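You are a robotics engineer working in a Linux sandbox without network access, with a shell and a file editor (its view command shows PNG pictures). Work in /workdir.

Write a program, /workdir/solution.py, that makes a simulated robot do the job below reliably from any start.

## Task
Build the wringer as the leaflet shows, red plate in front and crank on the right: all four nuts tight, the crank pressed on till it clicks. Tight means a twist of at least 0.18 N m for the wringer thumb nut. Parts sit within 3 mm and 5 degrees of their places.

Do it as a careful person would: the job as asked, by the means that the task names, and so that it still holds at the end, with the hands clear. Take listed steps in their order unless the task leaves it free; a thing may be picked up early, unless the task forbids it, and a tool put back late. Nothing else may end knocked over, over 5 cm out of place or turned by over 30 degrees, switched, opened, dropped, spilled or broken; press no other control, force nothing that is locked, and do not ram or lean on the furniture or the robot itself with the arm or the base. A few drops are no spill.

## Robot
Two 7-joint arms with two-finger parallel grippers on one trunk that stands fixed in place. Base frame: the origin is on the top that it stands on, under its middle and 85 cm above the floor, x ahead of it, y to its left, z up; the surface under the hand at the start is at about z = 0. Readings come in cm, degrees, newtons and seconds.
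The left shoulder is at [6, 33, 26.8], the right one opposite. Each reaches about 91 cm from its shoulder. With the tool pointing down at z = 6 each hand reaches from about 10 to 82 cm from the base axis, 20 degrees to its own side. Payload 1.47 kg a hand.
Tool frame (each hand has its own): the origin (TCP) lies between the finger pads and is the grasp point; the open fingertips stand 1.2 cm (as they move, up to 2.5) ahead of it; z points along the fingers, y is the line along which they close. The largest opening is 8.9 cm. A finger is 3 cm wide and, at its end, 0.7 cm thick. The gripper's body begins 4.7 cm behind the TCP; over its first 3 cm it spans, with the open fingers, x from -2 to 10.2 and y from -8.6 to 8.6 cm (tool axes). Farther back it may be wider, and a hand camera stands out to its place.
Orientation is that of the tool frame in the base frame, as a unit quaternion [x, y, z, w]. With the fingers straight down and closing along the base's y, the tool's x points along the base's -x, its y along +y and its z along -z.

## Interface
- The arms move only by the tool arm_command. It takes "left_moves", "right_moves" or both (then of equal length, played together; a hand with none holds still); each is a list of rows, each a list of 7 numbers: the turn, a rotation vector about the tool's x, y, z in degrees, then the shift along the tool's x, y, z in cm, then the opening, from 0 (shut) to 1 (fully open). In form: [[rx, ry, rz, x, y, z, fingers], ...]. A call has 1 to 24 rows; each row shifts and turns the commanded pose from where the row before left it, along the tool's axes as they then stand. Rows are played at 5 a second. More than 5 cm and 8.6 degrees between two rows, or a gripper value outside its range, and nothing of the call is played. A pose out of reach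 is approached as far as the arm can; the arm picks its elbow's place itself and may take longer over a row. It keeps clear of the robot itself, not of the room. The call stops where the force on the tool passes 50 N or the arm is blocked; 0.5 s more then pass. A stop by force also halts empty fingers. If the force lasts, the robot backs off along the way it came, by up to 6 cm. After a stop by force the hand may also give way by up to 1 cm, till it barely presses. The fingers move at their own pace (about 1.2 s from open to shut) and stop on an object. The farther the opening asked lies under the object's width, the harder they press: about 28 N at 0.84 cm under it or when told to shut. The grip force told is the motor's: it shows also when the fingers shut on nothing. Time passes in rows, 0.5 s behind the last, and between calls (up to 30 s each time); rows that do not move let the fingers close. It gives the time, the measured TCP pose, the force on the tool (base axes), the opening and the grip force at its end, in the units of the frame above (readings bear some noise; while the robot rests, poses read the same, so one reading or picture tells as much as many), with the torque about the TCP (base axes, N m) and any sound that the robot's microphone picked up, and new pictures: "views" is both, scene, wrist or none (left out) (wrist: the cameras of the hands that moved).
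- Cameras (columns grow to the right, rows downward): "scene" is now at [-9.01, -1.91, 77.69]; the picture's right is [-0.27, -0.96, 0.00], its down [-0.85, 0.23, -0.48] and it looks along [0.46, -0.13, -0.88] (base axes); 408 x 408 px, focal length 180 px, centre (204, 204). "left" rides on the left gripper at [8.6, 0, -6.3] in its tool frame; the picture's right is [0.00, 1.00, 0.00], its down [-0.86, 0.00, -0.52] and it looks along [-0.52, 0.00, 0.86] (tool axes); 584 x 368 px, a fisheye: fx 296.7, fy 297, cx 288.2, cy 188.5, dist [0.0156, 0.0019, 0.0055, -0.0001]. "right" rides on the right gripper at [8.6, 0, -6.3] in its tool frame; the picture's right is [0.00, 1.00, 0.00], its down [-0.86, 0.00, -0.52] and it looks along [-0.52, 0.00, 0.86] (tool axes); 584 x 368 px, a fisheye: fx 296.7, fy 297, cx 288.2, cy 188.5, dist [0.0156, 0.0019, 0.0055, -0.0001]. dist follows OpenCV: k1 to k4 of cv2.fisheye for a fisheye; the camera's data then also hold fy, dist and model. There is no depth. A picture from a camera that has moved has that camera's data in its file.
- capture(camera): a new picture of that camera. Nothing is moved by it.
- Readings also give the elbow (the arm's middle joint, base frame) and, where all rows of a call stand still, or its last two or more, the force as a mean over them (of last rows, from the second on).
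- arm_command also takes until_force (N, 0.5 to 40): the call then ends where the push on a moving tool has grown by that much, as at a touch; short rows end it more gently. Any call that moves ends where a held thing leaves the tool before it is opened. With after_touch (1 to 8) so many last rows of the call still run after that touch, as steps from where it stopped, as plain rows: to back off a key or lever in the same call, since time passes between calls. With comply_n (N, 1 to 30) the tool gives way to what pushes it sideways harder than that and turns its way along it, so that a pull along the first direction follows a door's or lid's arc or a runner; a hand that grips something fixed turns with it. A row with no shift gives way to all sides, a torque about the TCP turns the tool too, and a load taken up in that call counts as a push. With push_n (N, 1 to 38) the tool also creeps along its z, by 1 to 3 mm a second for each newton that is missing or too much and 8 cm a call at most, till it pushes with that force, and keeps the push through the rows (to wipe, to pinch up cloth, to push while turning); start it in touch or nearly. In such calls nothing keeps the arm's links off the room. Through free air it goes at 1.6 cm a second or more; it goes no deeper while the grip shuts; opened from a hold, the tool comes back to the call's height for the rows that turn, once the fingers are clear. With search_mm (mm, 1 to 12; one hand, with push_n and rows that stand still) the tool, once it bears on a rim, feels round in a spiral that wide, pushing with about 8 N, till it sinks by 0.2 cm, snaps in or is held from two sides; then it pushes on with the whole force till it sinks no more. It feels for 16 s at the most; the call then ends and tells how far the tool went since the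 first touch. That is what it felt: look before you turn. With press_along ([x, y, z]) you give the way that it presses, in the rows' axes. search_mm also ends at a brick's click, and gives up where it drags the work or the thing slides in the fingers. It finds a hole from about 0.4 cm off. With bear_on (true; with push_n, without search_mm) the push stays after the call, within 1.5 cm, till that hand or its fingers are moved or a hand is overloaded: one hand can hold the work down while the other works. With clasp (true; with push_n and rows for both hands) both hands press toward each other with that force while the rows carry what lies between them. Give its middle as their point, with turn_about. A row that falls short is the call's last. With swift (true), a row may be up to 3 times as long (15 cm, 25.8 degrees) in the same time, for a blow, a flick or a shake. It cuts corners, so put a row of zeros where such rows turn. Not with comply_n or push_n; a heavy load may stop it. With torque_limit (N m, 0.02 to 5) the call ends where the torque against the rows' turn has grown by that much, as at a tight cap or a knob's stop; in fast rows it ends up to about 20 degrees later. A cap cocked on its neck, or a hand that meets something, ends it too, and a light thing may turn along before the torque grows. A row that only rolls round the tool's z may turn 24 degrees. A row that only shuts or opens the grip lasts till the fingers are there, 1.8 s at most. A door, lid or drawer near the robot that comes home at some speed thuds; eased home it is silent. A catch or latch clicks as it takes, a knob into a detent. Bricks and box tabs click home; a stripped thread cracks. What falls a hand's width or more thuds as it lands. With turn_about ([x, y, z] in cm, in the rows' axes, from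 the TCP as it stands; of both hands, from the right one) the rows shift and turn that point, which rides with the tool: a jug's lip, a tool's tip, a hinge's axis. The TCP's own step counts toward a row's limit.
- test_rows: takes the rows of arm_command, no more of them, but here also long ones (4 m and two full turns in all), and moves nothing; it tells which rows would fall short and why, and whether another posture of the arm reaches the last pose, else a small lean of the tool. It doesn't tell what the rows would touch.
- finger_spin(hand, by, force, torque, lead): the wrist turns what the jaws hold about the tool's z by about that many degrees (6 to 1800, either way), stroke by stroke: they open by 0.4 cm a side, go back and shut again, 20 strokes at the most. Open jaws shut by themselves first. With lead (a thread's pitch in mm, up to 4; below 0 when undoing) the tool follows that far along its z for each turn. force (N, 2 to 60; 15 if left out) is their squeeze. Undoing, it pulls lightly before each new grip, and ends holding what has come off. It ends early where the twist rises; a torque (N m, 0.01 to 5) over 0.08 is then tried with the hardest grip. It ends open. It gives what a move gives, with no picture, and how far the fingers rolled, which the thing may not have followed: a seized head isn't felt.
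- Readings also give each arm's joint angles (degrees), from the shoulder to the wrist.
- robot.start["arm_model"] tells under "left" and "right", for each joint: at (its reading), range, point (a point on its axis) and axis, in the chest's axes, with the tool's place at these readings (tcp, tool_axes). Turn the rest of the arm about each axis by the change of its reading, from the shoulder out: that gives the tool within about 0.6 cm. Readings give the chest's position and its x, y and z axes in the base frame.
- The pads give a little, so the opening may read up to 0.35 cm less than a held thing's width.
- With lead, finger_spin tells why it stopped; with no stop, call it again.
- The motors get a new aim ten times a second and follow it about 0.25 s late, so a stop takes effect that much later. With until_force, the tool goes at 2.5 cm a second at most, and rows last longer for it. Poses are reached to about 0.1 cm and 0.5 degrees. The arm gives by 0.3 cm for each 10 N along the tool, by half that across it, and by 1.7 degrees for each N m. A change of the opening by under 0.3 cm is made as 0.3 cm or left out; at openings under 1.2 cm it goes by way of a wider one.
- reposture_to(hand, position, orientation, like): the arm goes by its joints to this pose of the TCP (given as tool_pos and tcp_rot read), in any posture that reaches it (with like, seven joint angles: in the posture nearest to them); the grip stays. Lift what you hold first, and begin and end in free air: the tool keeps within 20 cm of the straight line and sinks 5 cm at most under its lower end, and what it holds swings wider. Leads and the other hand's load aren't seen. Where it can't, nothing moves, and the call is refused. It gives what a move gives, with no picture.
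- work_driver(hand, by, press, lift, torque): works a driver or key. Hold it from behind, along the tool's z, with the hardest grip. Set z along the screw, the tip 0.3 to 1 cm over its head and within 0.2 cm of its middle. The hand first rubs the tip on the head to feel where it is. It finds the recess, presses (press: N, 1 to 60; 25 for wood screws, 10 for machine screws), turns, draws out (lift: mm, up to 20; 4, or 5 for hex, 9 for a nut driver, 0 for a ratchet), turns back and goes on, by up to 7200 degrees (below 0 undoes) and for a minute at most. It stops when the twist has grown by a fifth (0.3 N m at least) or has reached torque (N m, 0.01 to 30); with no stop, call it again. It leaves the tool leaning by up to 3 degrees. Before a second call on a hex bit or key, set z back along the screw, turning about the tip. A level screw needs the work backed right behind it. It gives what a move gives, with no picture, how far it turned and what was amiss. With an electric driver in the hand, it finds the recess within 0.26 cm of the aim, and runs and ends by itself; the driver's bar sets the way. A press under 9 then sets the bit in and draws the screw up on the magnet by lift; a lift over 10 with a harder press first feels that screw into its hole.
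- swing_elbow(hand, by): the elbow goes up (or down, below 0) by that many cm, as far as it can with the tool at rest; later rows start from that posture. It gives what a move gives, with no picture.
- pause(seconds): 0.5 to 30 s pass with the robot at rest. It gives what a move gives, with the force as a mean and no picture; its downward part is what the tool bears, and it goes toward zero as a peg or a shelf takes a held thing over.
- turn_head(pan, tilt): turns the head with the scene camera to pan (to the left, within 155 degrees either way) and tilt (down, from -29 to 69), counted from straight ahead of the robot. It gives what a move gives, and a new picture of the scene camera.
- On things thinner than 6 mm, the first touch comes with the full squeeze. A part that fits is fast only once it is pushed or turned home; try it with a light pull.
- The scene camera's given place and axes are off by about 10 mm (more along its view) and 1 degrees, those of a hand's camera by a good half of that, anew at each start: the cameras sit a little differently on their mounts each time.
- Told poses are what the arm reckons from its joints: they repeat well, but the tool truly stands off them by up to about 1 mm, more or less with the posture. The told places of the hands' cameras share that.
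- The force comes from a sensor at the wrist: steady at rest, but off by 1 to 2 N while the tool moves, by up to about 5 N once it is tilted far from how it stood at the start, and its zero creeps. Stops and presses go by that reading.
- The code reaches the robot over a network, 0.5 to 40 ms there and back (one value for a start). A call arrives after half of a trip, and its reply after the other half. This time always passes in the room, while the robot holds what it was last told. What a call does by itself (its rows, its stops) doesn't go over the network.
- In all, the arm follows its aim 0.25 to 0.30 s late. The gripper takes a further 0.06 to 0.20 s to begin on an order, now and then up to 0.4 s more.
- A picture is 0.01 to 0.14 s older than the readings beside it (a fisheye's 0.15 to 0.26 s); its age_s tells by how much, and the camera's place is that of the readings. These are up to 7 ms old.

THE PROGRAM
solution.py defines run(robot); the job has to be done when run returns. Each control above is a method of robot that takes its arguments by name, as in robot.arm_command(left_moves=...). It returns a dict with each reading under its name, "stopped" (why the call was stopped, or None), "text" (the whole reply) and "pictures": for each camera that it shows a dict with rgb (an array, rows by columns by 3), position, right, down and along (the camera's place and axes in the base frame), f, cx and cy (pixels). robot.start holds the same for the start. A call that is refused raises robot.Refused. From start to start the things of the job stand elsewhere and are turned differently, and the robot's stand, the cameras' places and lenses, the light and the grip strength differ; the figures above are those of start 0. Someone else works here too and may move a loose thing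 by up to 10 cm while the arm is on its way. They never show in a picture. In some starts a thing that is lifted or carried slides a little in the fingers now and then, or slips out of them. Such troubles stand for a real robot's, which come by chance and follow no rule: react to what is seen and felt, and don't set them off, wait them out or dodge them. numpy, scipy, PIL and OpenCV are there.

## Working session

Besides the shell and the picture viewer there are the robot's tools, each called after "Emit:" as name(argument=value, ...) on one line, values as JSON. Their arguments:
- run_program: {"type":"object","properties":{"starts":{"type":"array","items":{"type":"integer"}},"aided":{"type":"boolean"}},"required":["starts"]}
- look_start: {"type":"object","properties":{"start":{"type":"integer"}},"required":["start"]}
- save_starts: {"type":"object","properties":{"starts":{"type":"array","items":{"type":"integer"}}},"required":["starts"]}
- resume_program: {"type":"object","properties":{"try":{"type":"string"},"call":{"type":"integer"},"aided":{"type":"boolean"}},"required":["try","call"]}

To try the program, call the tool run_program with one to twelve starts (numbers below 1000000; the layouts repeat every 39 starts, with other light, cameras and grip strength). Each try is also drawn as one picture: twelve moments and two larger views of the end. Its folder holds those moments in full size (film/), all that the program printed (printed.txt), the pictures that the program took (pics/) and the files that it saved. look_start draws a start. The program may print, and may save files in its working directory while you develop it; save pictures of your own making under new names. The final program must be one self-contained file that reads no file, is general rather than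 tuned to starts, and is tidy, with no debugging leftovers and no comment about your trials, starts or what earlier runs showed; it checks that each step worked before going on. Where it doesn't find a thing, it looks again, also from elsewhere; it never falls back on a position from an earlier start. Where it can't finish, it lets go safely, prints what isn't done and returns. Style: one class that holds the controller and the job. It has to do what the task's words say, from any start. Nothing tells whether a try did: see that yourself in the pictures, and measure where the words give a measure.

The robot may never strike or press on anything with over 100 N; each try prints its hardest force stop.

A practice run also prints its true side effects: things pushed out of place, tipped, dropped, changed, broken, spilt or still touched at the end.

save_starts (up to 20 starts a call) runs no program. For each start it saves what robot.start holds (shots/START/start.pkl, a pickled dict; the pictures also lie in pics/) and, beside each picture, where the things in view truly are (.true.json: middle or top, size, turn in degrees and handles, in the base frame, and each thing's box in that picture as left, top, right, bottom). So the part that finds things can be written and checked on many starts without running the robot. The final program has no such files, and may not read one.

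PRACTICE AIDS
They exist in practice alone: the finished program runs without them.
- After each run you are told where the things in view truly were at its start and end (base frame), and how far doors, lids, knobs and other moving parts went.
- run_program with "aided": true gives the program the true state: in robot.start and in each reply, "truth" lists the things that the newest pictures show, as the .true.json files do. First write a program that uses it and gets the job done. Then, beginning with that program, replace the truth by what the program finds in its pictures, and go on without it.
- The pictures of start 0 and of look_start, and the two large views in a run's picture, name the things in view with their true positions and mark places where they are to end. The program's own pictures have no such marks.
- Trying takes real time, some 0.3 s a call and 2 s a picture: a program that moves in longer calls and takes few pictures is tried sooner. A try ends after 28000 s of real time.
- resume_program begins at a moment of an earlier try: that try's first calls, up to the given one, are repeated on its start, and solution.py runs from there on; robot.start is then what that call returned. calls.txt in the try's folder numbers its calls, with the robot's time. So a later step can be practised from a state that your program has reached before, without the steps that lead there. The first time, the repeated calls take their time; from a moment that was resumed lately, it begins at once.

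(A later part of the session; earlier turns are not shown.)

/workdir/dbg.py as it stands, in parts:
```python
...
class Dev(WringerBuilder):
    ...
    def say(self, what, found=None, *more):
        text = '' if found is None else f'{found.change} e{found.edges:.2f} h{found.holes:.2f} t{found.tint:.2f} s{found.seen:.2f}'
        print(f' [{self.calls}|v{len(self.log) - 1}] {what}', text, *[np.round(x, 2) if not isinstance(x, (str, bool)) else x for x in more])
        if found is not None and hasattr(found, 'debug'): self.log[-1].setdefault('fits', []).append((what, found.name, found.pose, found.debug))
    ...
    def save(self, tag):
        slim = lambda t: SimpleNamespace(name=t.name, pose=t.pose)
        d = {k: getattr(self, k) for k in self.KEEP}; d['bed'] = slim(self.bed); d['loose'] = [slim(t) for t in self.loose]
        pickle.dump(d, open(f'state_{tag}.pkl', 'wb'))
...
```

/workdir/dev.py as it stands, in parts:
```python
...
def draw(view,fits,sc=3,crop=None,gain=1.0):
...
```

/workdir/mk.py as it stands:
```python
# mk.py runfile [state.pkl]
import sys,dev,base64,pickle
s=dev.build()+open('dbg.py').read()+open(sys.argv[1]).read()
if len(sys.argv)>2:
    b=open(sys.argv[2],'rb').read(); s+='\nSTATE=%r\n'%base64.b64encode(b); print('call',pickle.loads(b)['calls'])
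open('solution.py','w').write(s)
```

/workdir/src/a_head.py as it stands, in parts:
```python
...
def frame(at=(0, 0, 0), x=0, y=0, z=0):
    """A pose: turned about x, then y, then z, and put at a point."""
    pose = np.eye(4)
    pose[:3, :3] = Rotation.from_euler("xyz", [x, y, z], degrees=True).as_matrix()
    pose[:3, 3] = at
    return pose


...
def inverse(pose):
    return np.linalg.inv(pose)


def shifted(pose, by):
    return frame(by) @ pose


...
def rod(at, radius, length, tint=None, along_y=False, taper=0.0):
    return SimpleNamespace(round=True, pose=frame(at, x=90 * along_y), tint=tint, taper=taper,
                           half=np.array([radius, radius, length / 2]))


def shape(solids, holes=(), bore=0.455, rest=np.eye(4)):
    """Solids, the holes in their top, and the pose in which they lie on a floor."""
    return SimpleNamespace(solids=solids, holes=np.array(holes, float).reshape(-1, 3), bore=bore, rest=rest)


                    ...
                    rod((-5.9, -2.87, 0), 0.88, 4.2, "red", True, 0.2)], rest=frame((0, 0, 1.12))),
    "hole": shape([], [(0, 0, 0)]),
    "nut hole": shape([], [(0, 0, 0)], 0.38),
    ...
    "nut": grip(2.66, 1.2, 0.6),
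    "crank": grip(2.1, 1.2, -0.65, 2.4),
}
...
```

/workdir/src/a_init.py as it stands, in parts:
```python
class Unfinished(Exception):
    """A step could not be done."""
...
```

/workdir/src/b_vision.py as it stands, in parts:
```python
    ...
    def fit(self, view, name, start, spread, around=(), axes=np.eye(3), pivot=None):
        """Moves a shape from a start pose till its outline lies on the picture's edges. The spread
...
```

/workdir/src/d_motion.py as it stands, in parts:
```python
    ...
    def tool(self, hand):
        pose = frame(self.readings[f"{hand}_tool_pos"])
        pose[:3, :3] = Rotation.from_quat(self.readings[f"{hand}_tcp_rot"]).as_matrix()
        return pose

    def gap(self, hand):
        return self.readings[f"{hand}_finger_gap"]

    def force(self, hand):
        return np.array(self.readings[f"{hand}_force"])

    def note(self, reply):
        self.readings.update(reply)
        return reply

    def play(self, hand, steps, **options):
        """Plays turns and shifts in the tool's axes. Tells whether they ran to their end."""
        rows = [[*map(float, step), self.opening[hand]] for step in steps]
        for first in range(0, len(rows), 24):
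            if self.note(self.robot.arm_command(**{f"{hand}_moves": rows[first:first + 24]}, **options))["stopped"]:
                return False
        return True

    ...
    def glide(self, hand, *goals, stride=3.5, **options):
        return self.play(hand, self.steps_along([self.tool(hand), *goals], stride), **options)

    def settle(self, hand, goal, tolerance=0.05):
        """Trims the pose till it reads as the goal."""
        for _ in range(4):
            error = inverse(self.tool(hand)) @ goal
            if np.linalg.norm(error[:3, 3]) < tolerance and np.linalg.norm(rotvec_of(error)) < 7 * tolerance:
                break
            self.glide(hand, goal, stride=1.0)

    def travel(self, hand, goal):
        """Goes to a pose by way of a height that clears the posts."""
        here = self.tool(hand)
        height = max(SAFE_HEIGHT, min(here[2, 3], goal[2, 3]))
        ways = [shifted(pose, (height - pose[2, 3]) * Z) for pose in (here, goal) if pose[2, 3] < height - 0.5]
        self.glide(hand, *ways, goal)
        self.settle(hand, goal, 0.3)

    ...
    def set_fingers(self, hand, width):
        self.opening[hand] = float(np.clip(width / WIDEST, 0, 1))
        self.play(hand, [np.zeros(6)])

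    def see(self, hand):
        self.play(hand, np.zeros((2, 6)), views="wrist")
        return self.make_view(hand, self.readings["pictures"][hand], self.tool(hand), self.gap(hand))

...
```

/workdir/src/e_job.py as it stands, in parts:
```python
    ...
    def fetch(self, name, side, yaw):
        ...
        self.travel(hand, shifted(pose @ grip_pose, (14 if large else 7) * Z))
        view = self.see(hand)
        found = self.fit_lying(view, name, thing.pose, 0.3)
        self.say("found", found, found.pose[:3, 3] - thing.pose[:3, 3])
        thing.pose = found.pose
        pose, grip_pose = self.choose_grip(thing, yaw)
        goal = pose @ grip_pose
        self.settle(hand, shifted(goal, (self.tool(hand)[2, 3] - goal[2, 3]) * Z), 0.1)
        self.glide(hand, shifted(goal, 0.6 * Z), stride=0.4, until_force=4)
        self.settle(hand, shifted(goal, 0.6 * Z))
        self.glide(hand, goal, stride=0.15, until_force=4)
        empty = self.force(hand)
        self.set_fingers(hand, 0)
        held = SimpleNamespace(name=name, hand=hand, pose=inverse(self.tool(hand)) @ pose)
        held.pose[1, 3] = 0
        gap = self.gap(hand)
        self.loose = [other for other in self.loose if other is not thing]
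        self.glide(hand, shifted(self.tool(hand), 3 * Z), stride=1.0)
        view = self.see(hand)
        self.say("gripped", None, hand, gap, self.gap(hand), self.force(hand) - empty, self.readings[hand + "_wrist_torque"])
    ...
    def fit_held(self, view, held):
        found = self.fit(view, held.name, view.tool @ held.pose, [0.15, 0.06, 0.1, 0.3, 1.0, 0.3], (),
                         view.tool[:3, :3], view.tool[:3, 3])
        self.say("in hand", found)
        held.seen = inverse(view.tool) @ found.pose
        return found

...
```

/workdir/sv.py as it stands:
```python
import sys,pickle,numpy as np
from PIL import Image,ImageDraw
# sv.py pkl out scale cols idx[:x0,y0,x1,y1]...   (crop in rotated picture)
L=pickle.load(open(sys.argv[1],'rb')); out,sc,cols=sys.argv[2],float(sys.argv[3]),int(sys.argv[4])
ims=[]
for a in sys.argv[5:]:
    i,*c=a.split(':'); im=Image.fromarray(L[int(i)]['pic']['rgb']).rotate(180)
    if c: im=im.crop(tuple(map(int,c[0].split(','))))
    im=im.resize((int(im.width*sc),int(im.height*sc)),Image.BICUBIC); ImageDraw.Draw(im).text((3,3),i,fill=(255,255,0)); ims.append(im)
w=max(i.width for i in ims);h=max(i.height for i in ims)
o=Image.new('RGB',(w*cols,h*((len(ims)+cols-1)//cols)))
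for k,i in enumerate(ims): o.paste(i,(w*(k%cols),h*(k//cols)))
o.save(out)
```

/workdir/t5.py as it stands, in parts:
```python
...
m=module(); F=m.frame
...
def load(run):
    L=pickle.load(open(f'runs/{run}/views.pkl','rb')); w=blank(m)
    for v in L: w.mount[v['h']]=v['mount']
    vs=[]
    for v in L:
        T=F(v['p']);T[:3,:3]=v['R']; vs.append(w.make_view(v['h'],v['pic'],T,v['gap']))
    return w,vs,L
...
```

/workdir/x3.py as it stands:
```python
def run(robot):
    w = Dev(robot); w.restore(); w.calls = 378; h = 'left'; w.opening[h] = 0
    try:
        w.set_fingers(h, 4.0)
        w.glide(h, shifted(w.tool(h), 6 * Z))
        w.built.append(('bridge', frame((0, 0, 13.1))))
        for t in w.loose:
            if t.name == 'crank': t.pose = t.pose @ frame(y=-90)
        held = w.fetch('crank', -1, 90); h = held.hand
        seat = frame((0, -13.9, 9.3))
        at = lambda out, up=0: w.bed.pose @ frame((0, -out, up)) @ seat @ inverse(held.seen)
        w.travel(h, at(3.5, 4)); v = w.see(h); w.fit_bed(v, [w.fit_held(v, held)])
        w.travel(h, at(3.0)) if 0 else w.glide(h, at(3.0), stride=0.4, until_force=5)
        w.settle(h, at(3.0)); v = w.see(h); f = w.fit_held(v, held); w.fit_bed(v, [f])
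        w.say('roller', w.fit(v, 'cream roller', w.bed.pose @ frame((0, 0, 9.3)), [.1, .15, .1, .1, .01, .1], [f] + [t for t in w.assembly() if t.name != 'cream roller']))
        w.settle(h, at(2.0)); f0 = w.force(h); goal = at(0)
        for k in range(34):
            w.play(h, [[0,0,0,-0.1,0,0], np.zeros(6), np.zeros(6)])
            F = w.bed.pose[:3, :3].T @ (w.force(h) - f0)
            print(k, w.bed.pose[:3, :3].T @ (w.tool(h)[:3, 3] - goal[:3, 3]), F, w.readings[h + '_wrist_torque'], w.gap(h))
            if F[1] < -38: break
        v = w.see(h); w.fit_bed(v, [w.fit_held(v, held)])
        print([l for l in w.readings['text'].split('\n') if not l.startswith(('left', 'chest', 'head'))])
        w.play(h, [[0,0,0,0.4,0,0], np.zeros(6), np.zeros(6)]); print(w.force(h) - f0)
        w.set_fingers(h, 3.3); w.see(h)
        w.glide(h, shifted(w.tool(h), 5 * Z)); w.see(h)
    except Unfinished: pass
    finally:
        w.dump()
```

View /workdir/v/a.png

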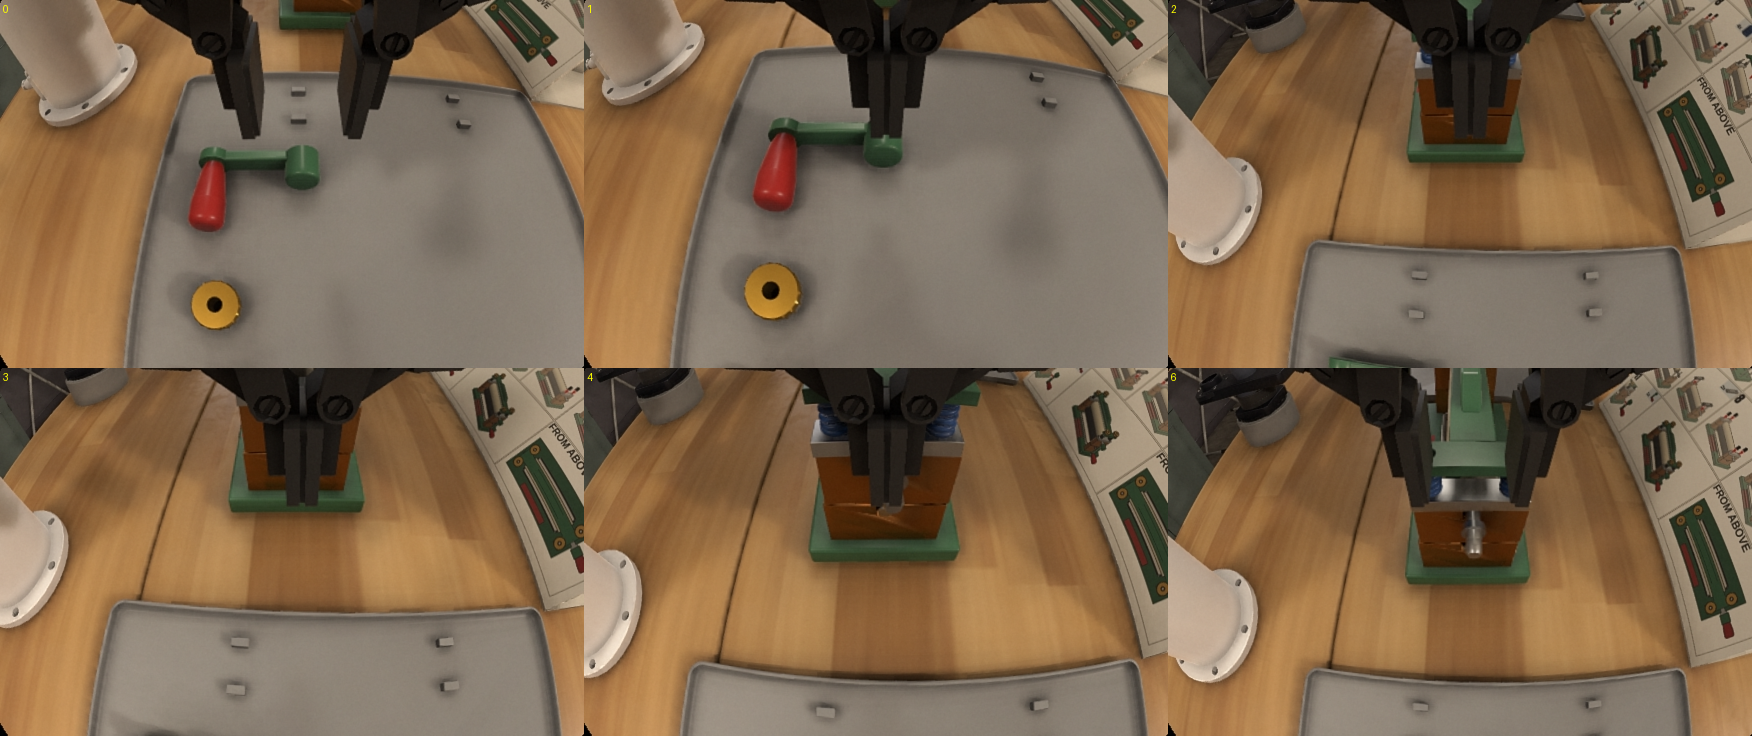

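```bash
cd /workdir && cat > t7.py <<'EOF'
from t5 import *
w,vs,L=load('014_start12')
what,name,pose,dbg=L[0]['fits'][0]
print(pose)
for i in (0,1):
    print(i,(m.inverse(pose)@vs[i].tool))
    f=w.fit(vs[i],'crank',pose,[.3,.3,.1,1,1,2]); print(f.change,f.edges)
    cv2.imwrite(f'v/{"ab"[i]}.png',draw(vs[i],[f],5,25)[...,::-1])
EOF
python t7.py; python -c "
from PIL import Image
a=Image.open('v/a.png');b=Image.open('v/b.png');o=Image.new('RGB',(a.width+b.width,max(a.height,b.height)));o.paste(a,(0,0));o.paste(b,(a.width,0));o.save('v/a.png')"; sed -n 384,396p runs/014_start12/calls.txt
```

```text
[[  1.      0.011  -0.     29.333]
 [ -0.011   1.     -0.    -44.633]
 [  0.      0.      1.      1.52 ]
 [  0.      0.      0.      1.   ]]
0 [[-0.    -1.    -0.    -0.113]
 [-1.     0.    -0.003 -2.527]
 [ 0.003  0.    -1.     8.93 ]
 [ 0.     0.     0.     1.   ]]
[-0.001 -0.008  0.011 -0.25  -0.179 -0.059] 0.7815497727795011
1 [[-0.006 -1.     0.027  0.539]
 [-1.     0.006 -0.007 -2.74 ]
 [ 0.007 -0.027 -1.     6.45 ]
 [ 0.     0.     0.     1.   ]]
[ 0.649 -0.172 -0.014 -0.091  0.049 -0.828] 0.7569972256297843
384 683.6 s arm_command
385 684.5 s arm_command
386 688.5 s arm_command
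387 689.2 s arm_command
388 690.1 s arm_command
389 690.8 s arm_command
390 691.6 s arm_command
391 692.6 s arm_command
392 694.9 s arm_command
393 696.2 s arm_command
394 697.2 s arm_command
395 700.4 s arm_command
396 701.4 s arm_command
```

View /workdir/v/a.png

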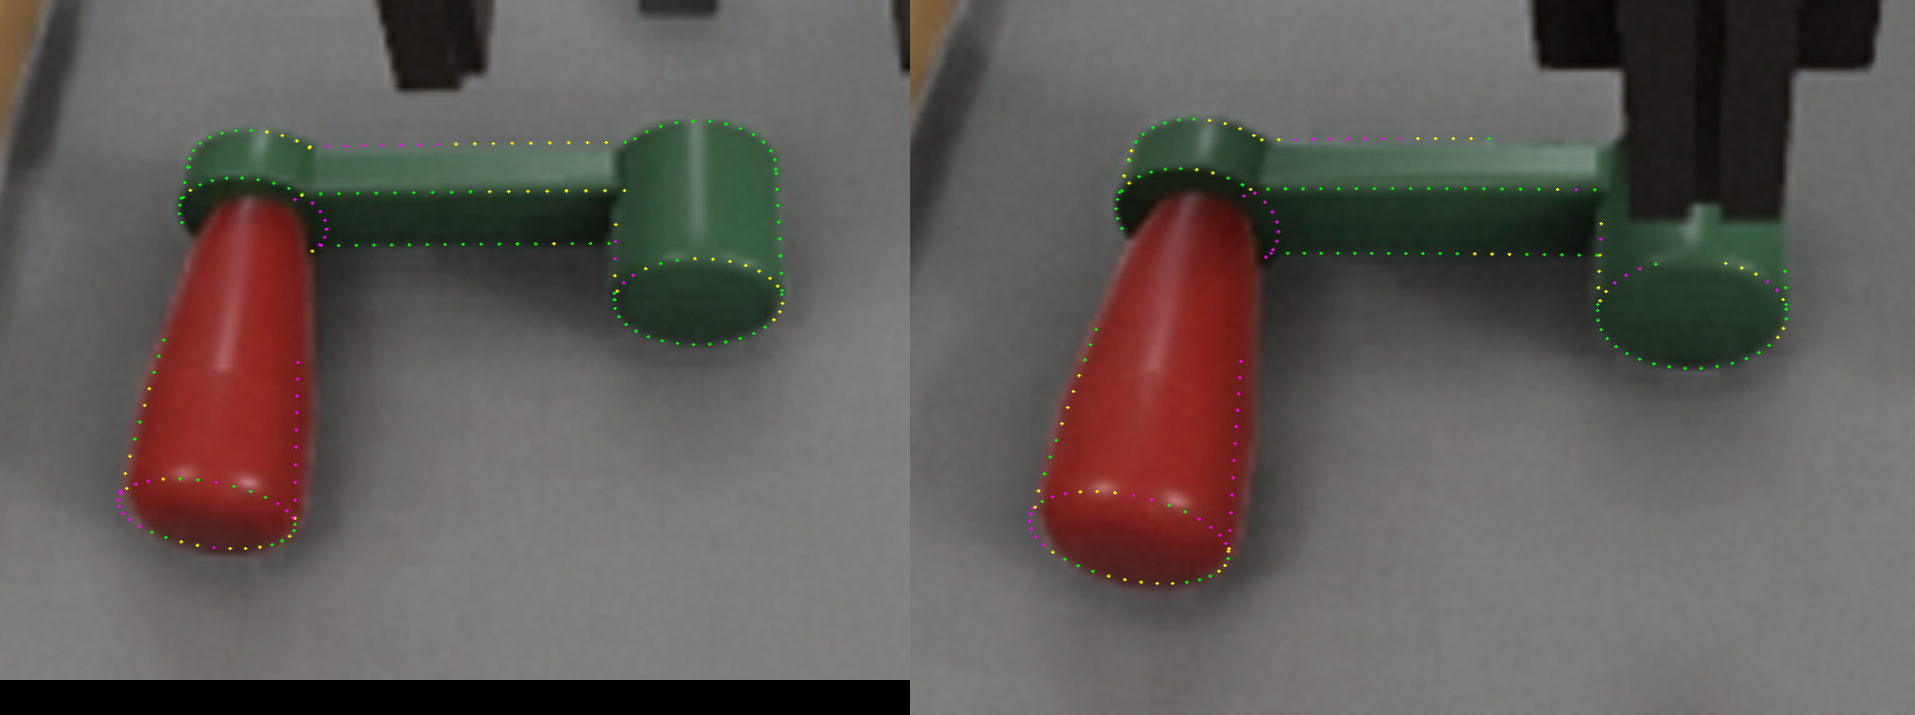

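```bash
cd /workdir && sed -i 's/"crank": grip(2.1, 1.2, -0.65, 2.4)/"crank": grip(2.1, 1.2, -0.65, 2.7)/' src/a_head.py && python - <<'EOF'
s=open('src/e_job.py').read()
s=s.replace('''        self.glide(hand, shifted(goal, 0.6 * Z), stride=0.4, until_force=4)
        self.settle(hand, shifted(goal, 0.6 * Z))
        self.glide(hand, goal, stride=0.15, until_force=4)
''','''        if self.glide(hand, shifted(goal, 2 * Z), stride=0.4, until_force=4):
            self.settle(hand, shifted(goal, 2 * Z))
            self.glide(hand, goal, stride=0.2, until_force=4)
        self.say("down", None, (inverse(pose) @ self.tool(hand))[:3, 3])
        if self.tool(hand)[2, 3] > goal[2, 3] + 0.4:
            self.see(hand)
            raise Unfinished("blocked")
''')
open('src/e_job.py','w').write(s)
EOF
python mk.py x3.py runs/010_start12/state_13.pkl
```

```text
call 334
```

Emit:
resume_program(try="011_start12", call=378)

```text
start 12: the program ran to its end; ended at 739 s after 50 calls; force stops 0; side effects: none; picture: runs/015_start12/film.png
truly, at the start (base frame, cm): wringer bed middle [32.5, -13.3, 7.8], turned -88.0 degrees; bearing block middle [49.0, 25.7, 2.4], turned 0.0 degrees; blue spring middle [31.5, 23.0, 1.5], turned -90.0 degrees; bearing block middle [43.5, 25.7, 2.4], turned 0.0 degrees; blue spring middle [31.5, 28.2, 1.5], turned -90.0 degrees; pressure plate middle [37.7, 25.7, 0.9], turned 0.0 degrees; black roller middle [36.5, 7.5, 2.5], turned -90.0 degrees; bearing block middle [48.5, -57.7, 2.4], turned -1.0 degrees; blue spring middle [31.0, -54.7, 1.5], turned -91.0 degrees; bearing block middle [43.0, -57.6, 2.4], turned -1.0 degrees; blue spring middle [31.0, -59.9, 1.5], turned -91.0 degrees; pressure plate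 middle [37.2, -57.5, 0.9], turned -1.0 degrees; cream roller middle [37.0, -39.3, 2.5], turned -91.0 degrees; white drip pan middle [42.6, -47.6, 1.0], turned -1.0 degrees; wringer bridge middle [36.5, 15.7, 1.6], turned 0.0 degrees; wringer thumb nut middle [25.0, 22.7, 1.1], turned -90.0 degrees
truly, at the end (base frame, cm): wringer bed middle [32.5, -13.2, 7.8], turned -88.0 degrees; bearing block middle [32.2, -1.7, 8.0], turned 92.0 degrees; blue spring middle [29.5, -1.8, 12.0], turned 1.0 degrees; bearing block middle [32.1, -1.7, 4.1], turned 92.0 degrees; blue spring middle [34.8, -1.6, 12.0], turned 2.0 degrees; pressure plate middle [32.1, -1.7, 10.4], turned 92.0 degrees; black roller middle [32.4, -13.1, 5.4], turned -178.0 degrees; bearing block middle [32.9, -24.7, 8.0], turned -88.0 degrees; blue spring middle [35.4, -24.7, 12.0], turned -179.0 degrees; bearing block middle [32.8, -24.8, 4.1], turned -88.0 degrees; blue spring middle [30.2, -24.8, 12.0], turned -178.0 degrees; pressure plate middle [32.8, -24.8, 10.4], turned -88.0 degrees; cream roller middle [32.6, -14.4, 9.3], turned -178.0 degrees; white drip pan middle [32.5, -13.3, 2.7], turned -88.0 degrees; wringer bridge middle [32.5, -13.3, 14.3], turned -88.0 degrees; wringer thumb nut middle [25.0, 22.7, 1.1], turned -90.0 degrees
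 [394|v1] in hand [ 0.01  0.   -0.08  0.01  0.49 -0.05] e0.69 h0.00 t0.60 s0.62
 [396|v2] in hand [-0.01 -0.   -0.08  0.04  0.19 -0.07] e0.66 h0.00 t0.59 s0.61
 [396|v2] bed [ 0.14  0.28  0.   -0.    0.    0.3 ] e0.96 h0.00 t0.00 s0.12
 [398|v3] in hand [ 0.02 -0.01 -0.09 -0.06  0.3  -0.02] e0.67 h0.00 t0.60 s0.61
 [398|v3] bed [-0.03  0.03  0.   -0.   -0.   -0.  ] e0.85 h0.00 t0.00 s0.07
 [398|v3] roller [ 0.19 -0.06 -0.03  0.01  0.    0.05] e0.72 h0.00 t0.00 s0.18
0 [-0.07 -1.88  0.  ] [-0.   0.   0.3] [-0.06, 0.16, 0.0] 2.19
1 [-0.04 -1.83 -0.02] [-0.57 -2.38  0.71] [-0.1, 0.15, 0.01] 2.19
2 [ 0.   -1.82  0.  ] [-0.47 -2.28  0.71] [-0.1, 0.16, 0.01] 2.19
3 [-0.02 -1.71  0.02] [ 0.16 -4.41  0.71] [-0.16, 0.14, -0.02] 2.19
4 [-0.   -1.69  0.02] [-1.81 -6.84  1.81] [-0.16, 0.16, 0.01] 2.19
5 [-0.01 -1.67  0.02] [ 0.26 -7.71  0.82] [-0.24, 0.13, -0.04] 2.19
6 [-0.01 -1.66  0.03] [ -0.36 -11.59   1.43] [-0.28, 0.14, -0.04] 2.19
7 [-0.03 -1.62  0.  ] [ -1.05 -14.67   1.64] [-0.3, 0.16, -0.03] 2.19
8 [-0.07 -1.57 -0.03] [ -0.35 -18.    -0.36] [-0.4, 0.16, -0.07] 2.19
9 [-0.06 -1.49 -0.05] [ -0.13 -17.5   -0.26] [-0.42, 0.15, -0.1] 2.19
10 [-0.05 -1.43 -0.03] [ -0.56 -18.39  -0.05] [-0.41, 0.17, -0.09] 2.19
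11 [-0.09 -1.34 -0.03] [  0.34 -18.42  -0.55] [-0.45, 0.13, -0.12] 2.19
12 [-0.09 -1.34 -0.03] [ -0.73 -20.69   0.05] [-0.45, 0.16, -0.09] 2.19
13 [-0.08 -1.31 -0.04] [ -1.31 -23.27   0.26] [-0.49, 0.14, -0.08] 2.19
14 [-0.12 -1.29 -0.05] [ -0.35 -28.    -0.13] [-0.5, 0.13, -0.11] 2.19
15 [-0.11 -1.25 -0.05] [ -0.35 -27.8   -0.03] [-0.53, 0.14, -0.12] 2.19
16 [-0.13 -1.23 -0.07] [ -0.56 -31.3    0.28] [-0.54, 0.15, -0.12] 2.24
17 [-0.14 -1.21 -0.08] [ -1.17 -34.98   0.79] [-0.57, 0.13, -0.12] 2.24
18 [-0.15 -1.18 -0.11] [ -1.46 -37.77   0.89] [-0.59, 0.15, -0.13] 2.24
19 [-0.13 -1.09 -0.1 ] [ -1.48 -38.67   1.3 ] [-0.58, 0.16, -0.14] 2.28
 [423|v4] in hand [ 0.08 -0.08  0.08  0.2   0.13  0.02] e0.48 h0.00 t0.62 s0.65
 [423|v4] bed [ 0.05  0.1   0.   -0.    0.   -0.03] e0.96 h0.00 t0.00 s0.13
['time: 732.5', 'right_tool_pos: [32.82, -30.63, 10.94]', 'right_tcp_rot: [0.712, -0.702, -0.002, 0.002]', 'right_force: [1.1, -38.2, 0.7]', 'right_mean force: [0.98, -38.24, 0.65]', 'right_wrist_torque: [-0.58, 0.16, -0.14]', 'right_finger_gap: 2.28', 'right_finger_force: 27.8', 'right_joint angles: [-16.8, -32.0, 24.5, 165.1, 17.7, 46.2, 81.0]', 'right_elbow: [-4.3, -27.6, 54.19]', "right joints allow a turn about the tool's z of: [120.0, -320.0]"]
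[  0.1 -24.5  -0.1]
```

```bash
cd /workdir; head -n 6 runs/015_start12/printed.txt; python sv.py runs/015_start12/views.pkl v/a.png 2.0 3 1:150,30,430,260 2:150,30,430,260 3:150,30,430,260 4:150,30,430,260 5:150,30,430,260 6:150,30,430,368
```

```text
 [384|v0] found [-0.  0. -0. -0. -0.  0.] e0.80 h0.00 t0.84 s0.97 [ 0.06  0.1  -0.  ]
 [391|v0] down  [ 0.01 -2.66  1.84]
 [394|v1] gripped  right 2.19 2.19 [ 0.1  0.  -1. ] [-0.06  0.17  0.01]
 [394|v1] in hand [ 0.01  0.   -0.08  0.01  0.49 -0.05] e0.69 h0.00 t0.60 s0.62
 [396|v2] in hand [-0.01 -0.   -0.08  0.04  0.19 -0.07] e0.66 h0.00 t0.59 s0.61
 [396|v2] bed [ 0.14  0.28  0.   -0.    0.    0.3 ] e0.96 h0.00 t0.00 s0.12
```

View /workdir/v/a.png

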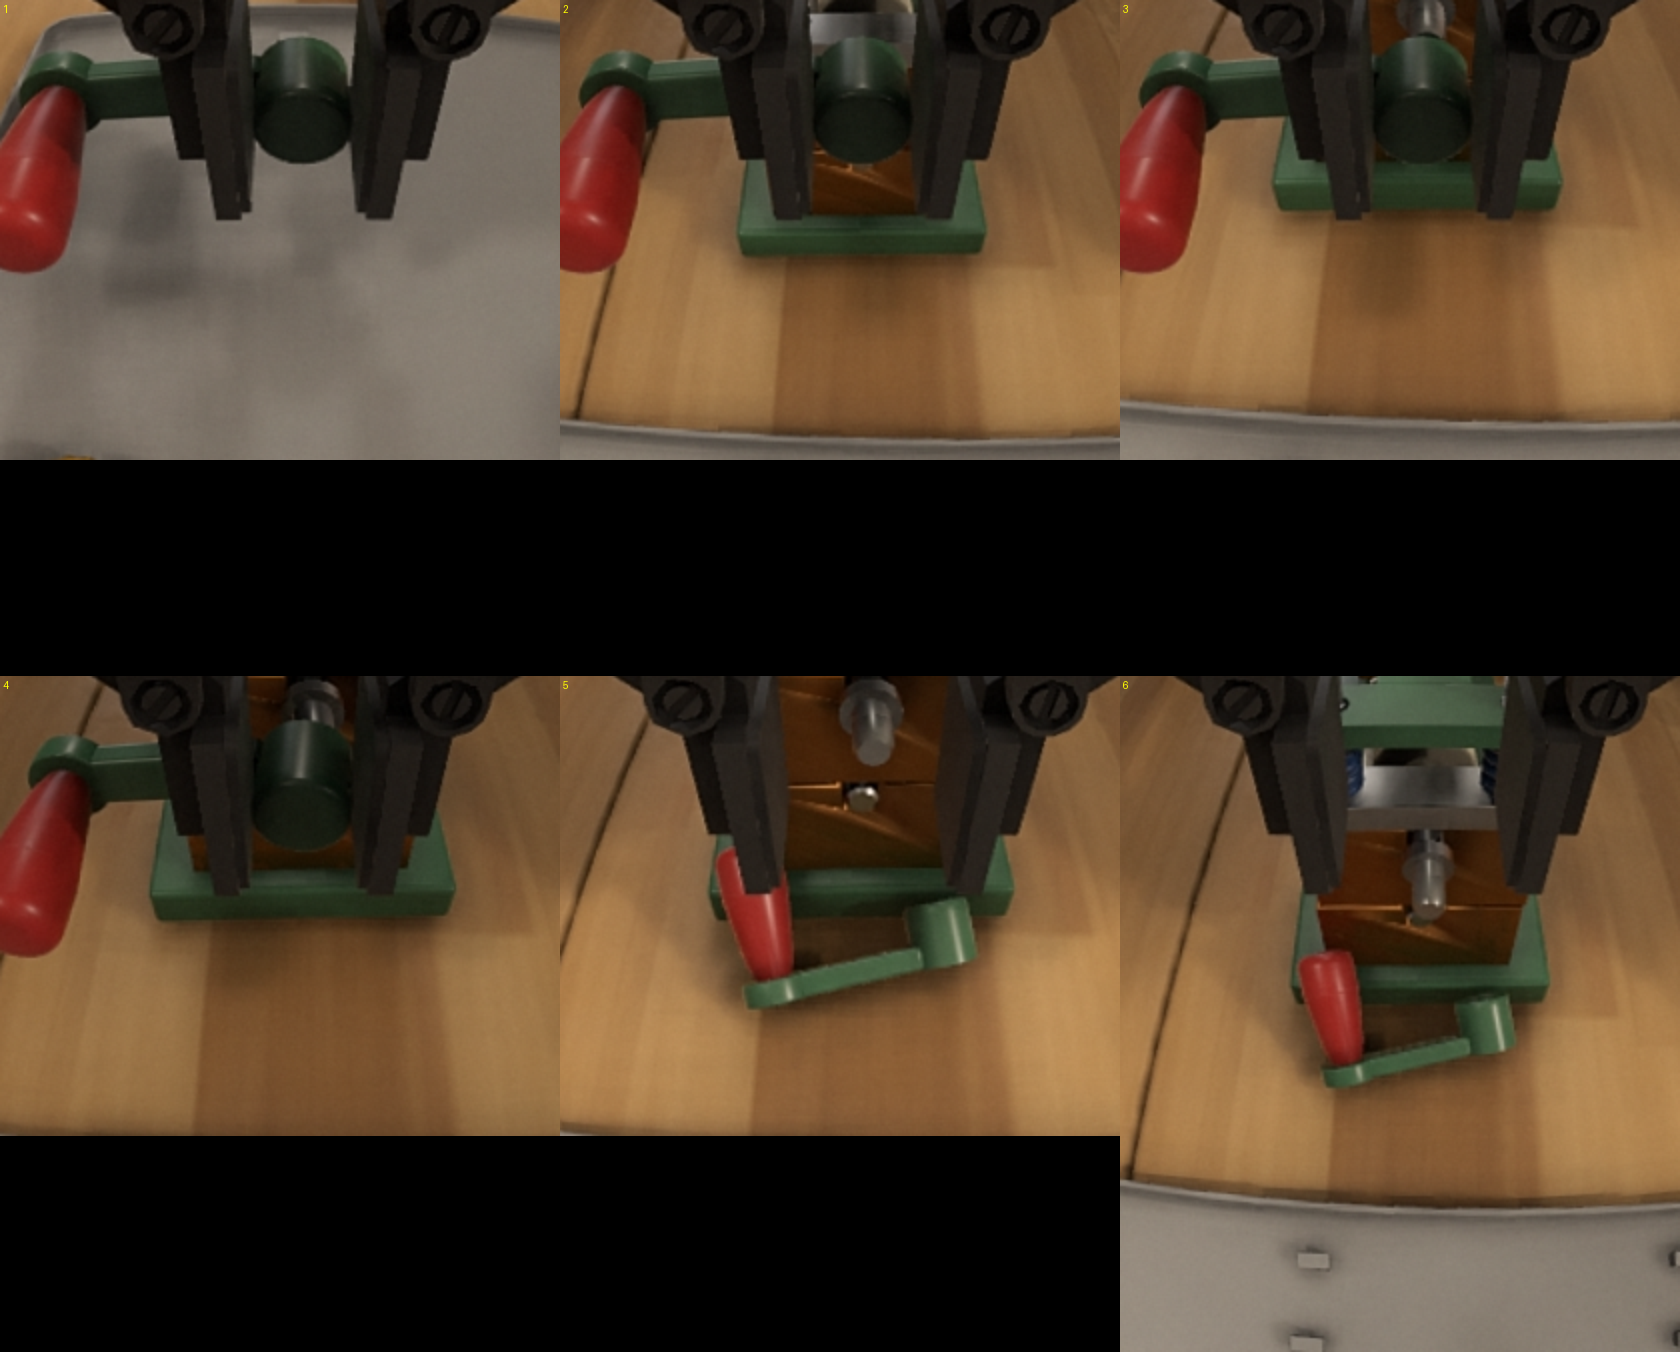

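```bash
cd /workdir && python sv.py runs/015_start12/views.pkl v/a.png 8.0 2 5:260,15,350,115 6:260,85,350,175
```

```text
(no output)
```

View /workdir/v/a.png

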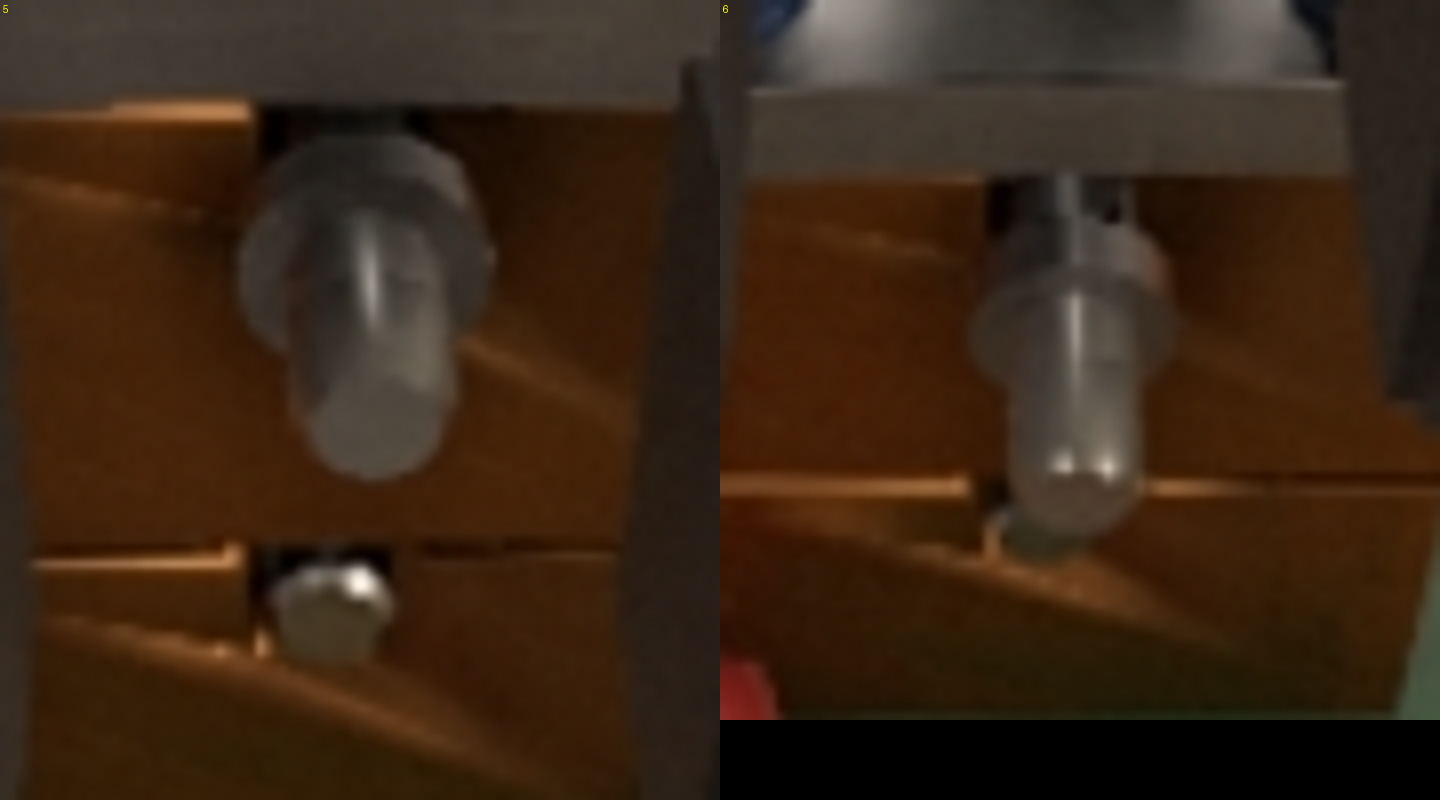

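```bash
cd /workdir && python - <<'EOF'
s=open('src/a_head.py').read()
s=s.replace('''    "hole": shape''','''    "stub": shape([rod((0, 0.25, 0), 0.77, 0.5, "metal", True), rod((0, -0.68, 0), 0.48, 1.36, "metal", True),
                   rod((0, -1.55, 0), 0.38, 0.1, "metal", True), rod((0, 1, 0), 0.44, 1, None, True)]),
    "hole": shape''')
open('src/a_head.py','w').write(s)
EOF
cat > t7.py <<'EOF'
from t5 import *
from PIL import Image
ims=[]
for run,idx in (('015_start12',(5,6)),('014_start12',(6,)),('012_start12',(2,3,4))):
  w,vs,L=load(run)
  for i in idx:
    start=L[i]['bed']@F((0,-13.9,9.3))
    f=w.fit(vs[i],'stub',start,[.15,.2,.03,.1,.01,.1],(),start[:3,:3]); print(run,i,f.change,f.pose[:3,3],round(f.edges,2),round(f.seen,2))
    ims.append(Image.fromarray(draw(vs[i],[f],6,12)))
o=Image.new('RGB',(sum(i.width for i in ims),max(i.height for i in ims)));x=0
for i in ims:o.paste(i,(x,0));x+=i.width
o.save('v/a.png')
EOF
python t7.py
```

```text
015_start12 5 [ 0.152 -0.007  0.012  0.004 -0.     0.003] [ 33.036 -26.814   9.319] 0.83 1.0
015_start12 6 [ 0.136 -0.06   0.003  0.001 -0.    -0.   ] [ 33.022 -26.868   9.31 ] 0.66 1.0
014_start12 6 [ 0.173 -0.164  0.002  0.001 -0.    -0.002] [ 33.034 -27.134   9.285] 0.68 1.0
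012_start12 2 [ 0.346  0.081  0.004  0.001 -0.    -0.004] [ 33.003 -27.131   9.3  ] 0.69 1.0
012_start12 3 [ 0.153  0.03   0.005  0.001 -0.    -0.007] [ 33.012 -27.125   9.314] 0.67 1.0
012_start12 4 [ 0.137  0.059  0.007  0.001 -0.    -0.003] [ 32.994 -27.097   9.317] 0.66 1.0
```

View /workdir/v/a.png

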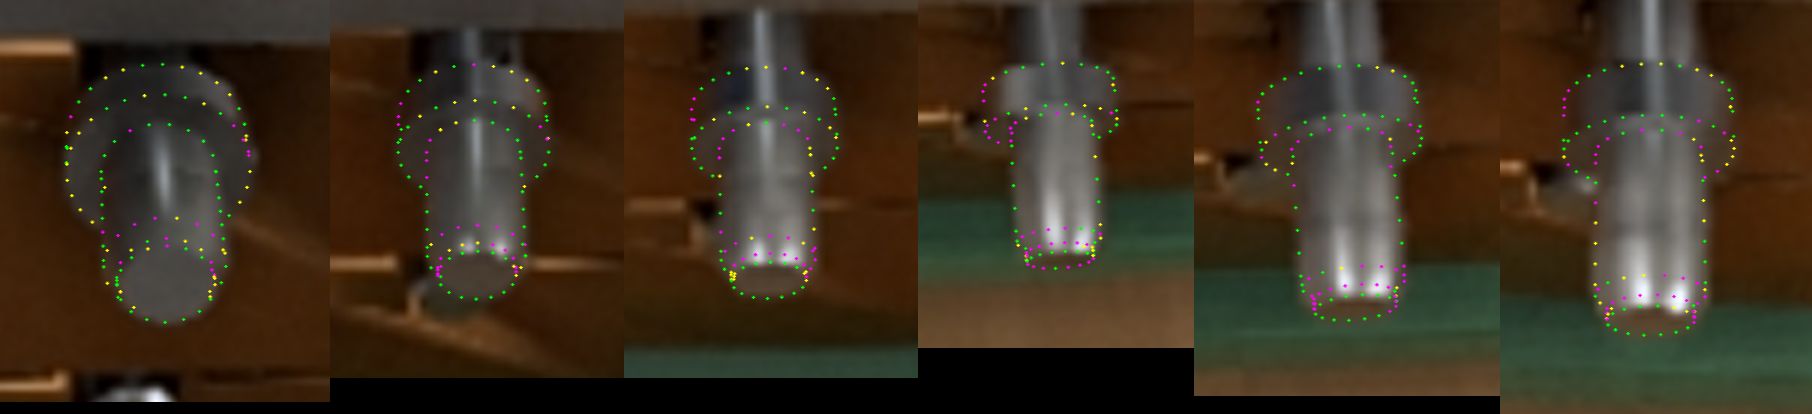

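```bash
cd /workdir && python - <<'EOF'
s=open('x3.py').read()
a=s.index("        seat = frame((0, -13.9"); b=s.index("    except Unfinished")
s=s[:a]+'''        seat = w.bed.pose @ frame((0, -13.9, 9.3))
        at = lambda out, up=0: seat @ frame((0, -out, up)) @ inverse(held.seen)
        w.travel(h, at(2.5, 8)); v = w.see(h); f = w.fit_held(v, held)
        f = w.fit(v, 'stub', seat, [.2, .2, .02, .1, .01, .1], [f], seat[:3, :3]); w.say('stub', f); seat = f.pose
        w.glide(h, at(3.0), stride=0.4, until_force=5)
        w.settle(h, at(3.0)); v = w.see(h); f = w.fit_held(v, held)
        w.say('stub', w.fit(v, 'stub', seat, [.1, .1, .1, .1, .01, .1], [f], seat[:3, :3]))
        w.settle(h, at(1.9)); f0 = w.force(h); goal = at(0)
        def rep(k): 
            F = seat[:3, :3].T @ (w.force(h) - f0)
            print(k, seat[:3, :3].T @ (w.tool(h)[:3, 3] - goal[:3, 3]), F, w.readings[h + '_wrist_torque'], w.gap(h)); return F
        for k in range(30):
            w.play(h, [[0,0,0,-0.12,0,0], np.zeros(6), np.zeros(6)])
            if rep(k)[1] < -38 or 'click' in w.readings['text']: break
        print([l for l in w.readings['text'].split('\\n') if not l.startswith(('left', 'chest', 'head'))], [k for k in w.readings if not k.startswith(('left','right'))])
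        v = w.see(h); w.fit_held(v, held)
        for k in range(9):
            w.play(h, [[0,0,0,0.12,0,0], np.zeros(6), np.zeros(6)])
            if rep(k)[1] > 1.5: break
        w.set_fingers(h, 3.3); w.see(h); w.note(robot.pause(seconds=3)); w.see(h)
        w.glide(h, shifted(w.tool(h), 6 * Z)); w.see(h)
'''+s[b:]
open('x3.py','w').write(s)
EOF
python mk.py x3.py runs/010_start12/state_13.pkl
```

```text
call 334
```

Emit:
resume_program(try="011_start12", call=378)

```text
start 12: the program ran to its end; ended at 767 s after 72 calls; force stops 0; side effects: none; picture: runs/016_start12/film.png
truly, at the start (base frame, cm): wringer bed middle [32.5, -13.3, 7.8], turned -88.0 degrees; bearing block middle [49.0, 25.7, 2.4], turned 0.0 degrees; blue spring middle [31.5, 23.0, 1.5], turned -90.0 degrees; bearing block middle [43.5, 25.7, 2.4], turned 0.0 degrees; blue spring middle [31.5, 28.2, 1.5], turned -90.0 degrees; pressure plate middle [37.7, 25.7, 0.9], turned 0.0 degrees; black roller middle [36.5, 7.5, 2.5], turned -90.0 degrees; bearing block middle [48.5, -57.7, 2.4], turned -1.0 degrees; blue spring middle [31.0, -54.7, 1.5], turned -91.0 degrees; bearing block middle [43.0, -57.6, 2.4], turned -1.0 degrees; blue spring middle [31.0, -59.9, 1.5], turned -91.0 degrees; pressure plate middle [37.2, -57.5, 0.9], turned -1.0 degrees; cream roller middle [37.0, -39.3, 2.5], turned -91.0 degrees; white drip pan middle [42.6, -47.6, 1.0], turned -1.0 degrees; wringer bridge middle [36.5, 15.7, 1.6], turned 0.0 degrees; wringer thumb nut middle [25.0, 22.7, 1.1], turned -90.0 degrees
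truly, at the end (base frame, cm): wringer bed middle [32.5, -13.3, 7.8], turned -88.0 degrees; bearing block middle [32.2, -1.7, 8.0], turned 92.0 degrees; blue spring middle [29.5, -1.8, 12.0], turned 1.0 degrees; bearing block middle [32.1, -1.8, 4.1], turned 92.0 degrees; blue spring middle [34.8, -1.7, 12.0], turned 2.0 degrees; pressure plate middle [32.2, -1.7, 10.4], turned 92.0 degrees; black roller middle [32.4, -13.2, 5.4], turned -178.0 degrees; bearing block middle [32.9, -24.8, 8.0], turned -88.0 degrees; blue spring middle [35.4, -24.8, 12.0], turned -179.0 degrees; bearing block middle [32.8, -24.9, 4.1], turned -88.0 degrees; blue spring middle [30.2, -24.8, 12.0], turned -178.0 degrees; pressure plate middle [32.8, -24.9, 10.4], turned -88.0 degrees; cream roller middle [32.6, -14.4, 9.3], turned -178.0 degrees; white drip pan middle [32.5, -13.4, 2.7], turned -88.0 degrees; wringer bridge middle [32.6, -13.3, 14.3], turned -88.0 degrees; wringer thumb nut middle [25.0, 22.7, 1.1], turned -90.0 degrees
-0.05, 0.2, 0.02] 2.19
13 [-0.04 -0.24  0.02] [ 0.1 -0.1  0.9] [-0.04, 0.16, 0.01] 2.19
14 [-0.01 -0.17  0.03] [-0.41 -0.29  1.1 ] [-0.07, 0.15, 0.02] 2.19
15 [-0.04 -0.05  0.04] [ 1.17 -1.13  1.  ] [-0.15, 0.12, -0.01] 2.19
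16 [-0.06 -0.01  0.04] [ 0.2  -3.7   1.61] [-0.16, 0.14, 0.02] 2.19
17 [-0.08  0.09  0.01] [-0.26 -6.29  1.92] [-0.12, 0.18, 0.05] 2.19
18 [-0.11  0.12  0.02] [ 1.1  -7.73  1.62] [-0.15, 0.14, 0.03] 2.19
19 [-0.11  0.13  0.02] [  1.02 -10.92   1.73] [-0.23, 0.15, 0.04] 2.19
20 [-0.1   0.16  0.03] [  0.54 -14.11   2.14] [-0.29, 0.14, 0.02] 2.19
   [text] 426 heard: snap
21 [-0.09  0.26  0.07] [ -0.17 -14.29   3.34] [-0.36, 0.16, 0.02] 2.19
22 [-0.08  0.34  0.08] [  0.46 -17.31   2.45] [-0.43, 0.15, 0.01] 2.19
23 [-0.1   0.47  0.05] [  0.35 -17.61   2.55] [-0.42, 0.15, 0.01] 2.19
24 [-0.11  0.52  0.05] [  1.87 -20.65   2.06] [-0.43, 0.11, 0.02] 2.19
25 [-0.11  0.53  0.06] [  1.56 -25.24   2.57] [-0.49, 0.13, 0.08] 2.19
26 [-0.12  0.54  0.06] [  1.17 -28.53   3.08] [-0.56, 0.13, 0.13] 2.19
27 [-0.12  0.55  0.06] [  0.49 -31.71   3.58] [-0.59, 0.13, 0.17] 2.19
28 [-0.13  0.56  0.07] [  2.18 -36.06   3.3 ] [-0.67, 0.11, 0.2] 2.19
29 [-0.14  0.57  0.07] [  1.7  -39.25   3.51] [-0.73, 0.1, 0.25] 2.19
['time: 747.1', 'right_tool_pos: [32.96, -29.23, 11.26]', 'right_tcp_rot: [0.717, -0.697, 0.004, 0.009]', 'right_force: [3.8, -38.9, 3.1]', 'right_mean force: [3.93, -38.88, 3.22]', 'right_wrist_torque: [-0.73, 0.1, 0.25]', 'right_finger_gap: 2.19', 'right_finger_force: 27.7', 'right_joint angles: [-15.8, -32.1, 26.9, 164.1, 17.9, 47.0, 83.3]', 'right_elbow: [-4.51, -27.6, 54.11]', "right joints allow a turn about the tool's z of: [120.0, -320.0]"] ['stopped', 'text', 'time', 'chest position', 'chest axes', 'head pan, tilt', 'pictures', 'arm_model', 'heard']
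 [435|v4] in hand [ 0.27 -0.01 -0.05  0.27 -0.45 -0.4 ] e0.72 h0.00 t0.63 s0.63
0 [-0.15  0.57  0.06] [  0.21 -34.81   3.99] [-0.73, 0.13, 0.23] 2.19
1 [-0.15  0.57  0.06] [  0.69 -31.72   3.48] [-0.71, 0.14, 0.19] 2.19
2 [-0.15  0.57  0.06] [  1.27 -28.43   2.98] [-0.7, 0.13, 0.17] 2.19
3 [-0.15  0.57  0.05] [ -0.31 -23.99   3.36] [-0.64, 0.16, 0.16] 2.19
4 [-0.15  0.56  0.05] [  0.35 -17.71   2.45] [-0.55, 0.12, 0.13] 2.19
5 [-0.14  0.56  0.04] [ -1.14 -13.27   2.83] [-0.46, 0.18, 0.11] 2.19
6 [-0.14  0.55  0.04] [ -0.66 -10.18   2.33] [-0.4, 0.19, 0.11] 2.19
7 [-0.14  0.55  0.04] [-0.28 -7.09  1.92] [-0.34, 0.17, 0.11] 2.19
8 [-0.12  0.54  0.03] [-1.87 -2.55  2.3 ] [-0.26, 0.2, 0.11] 2.19
```

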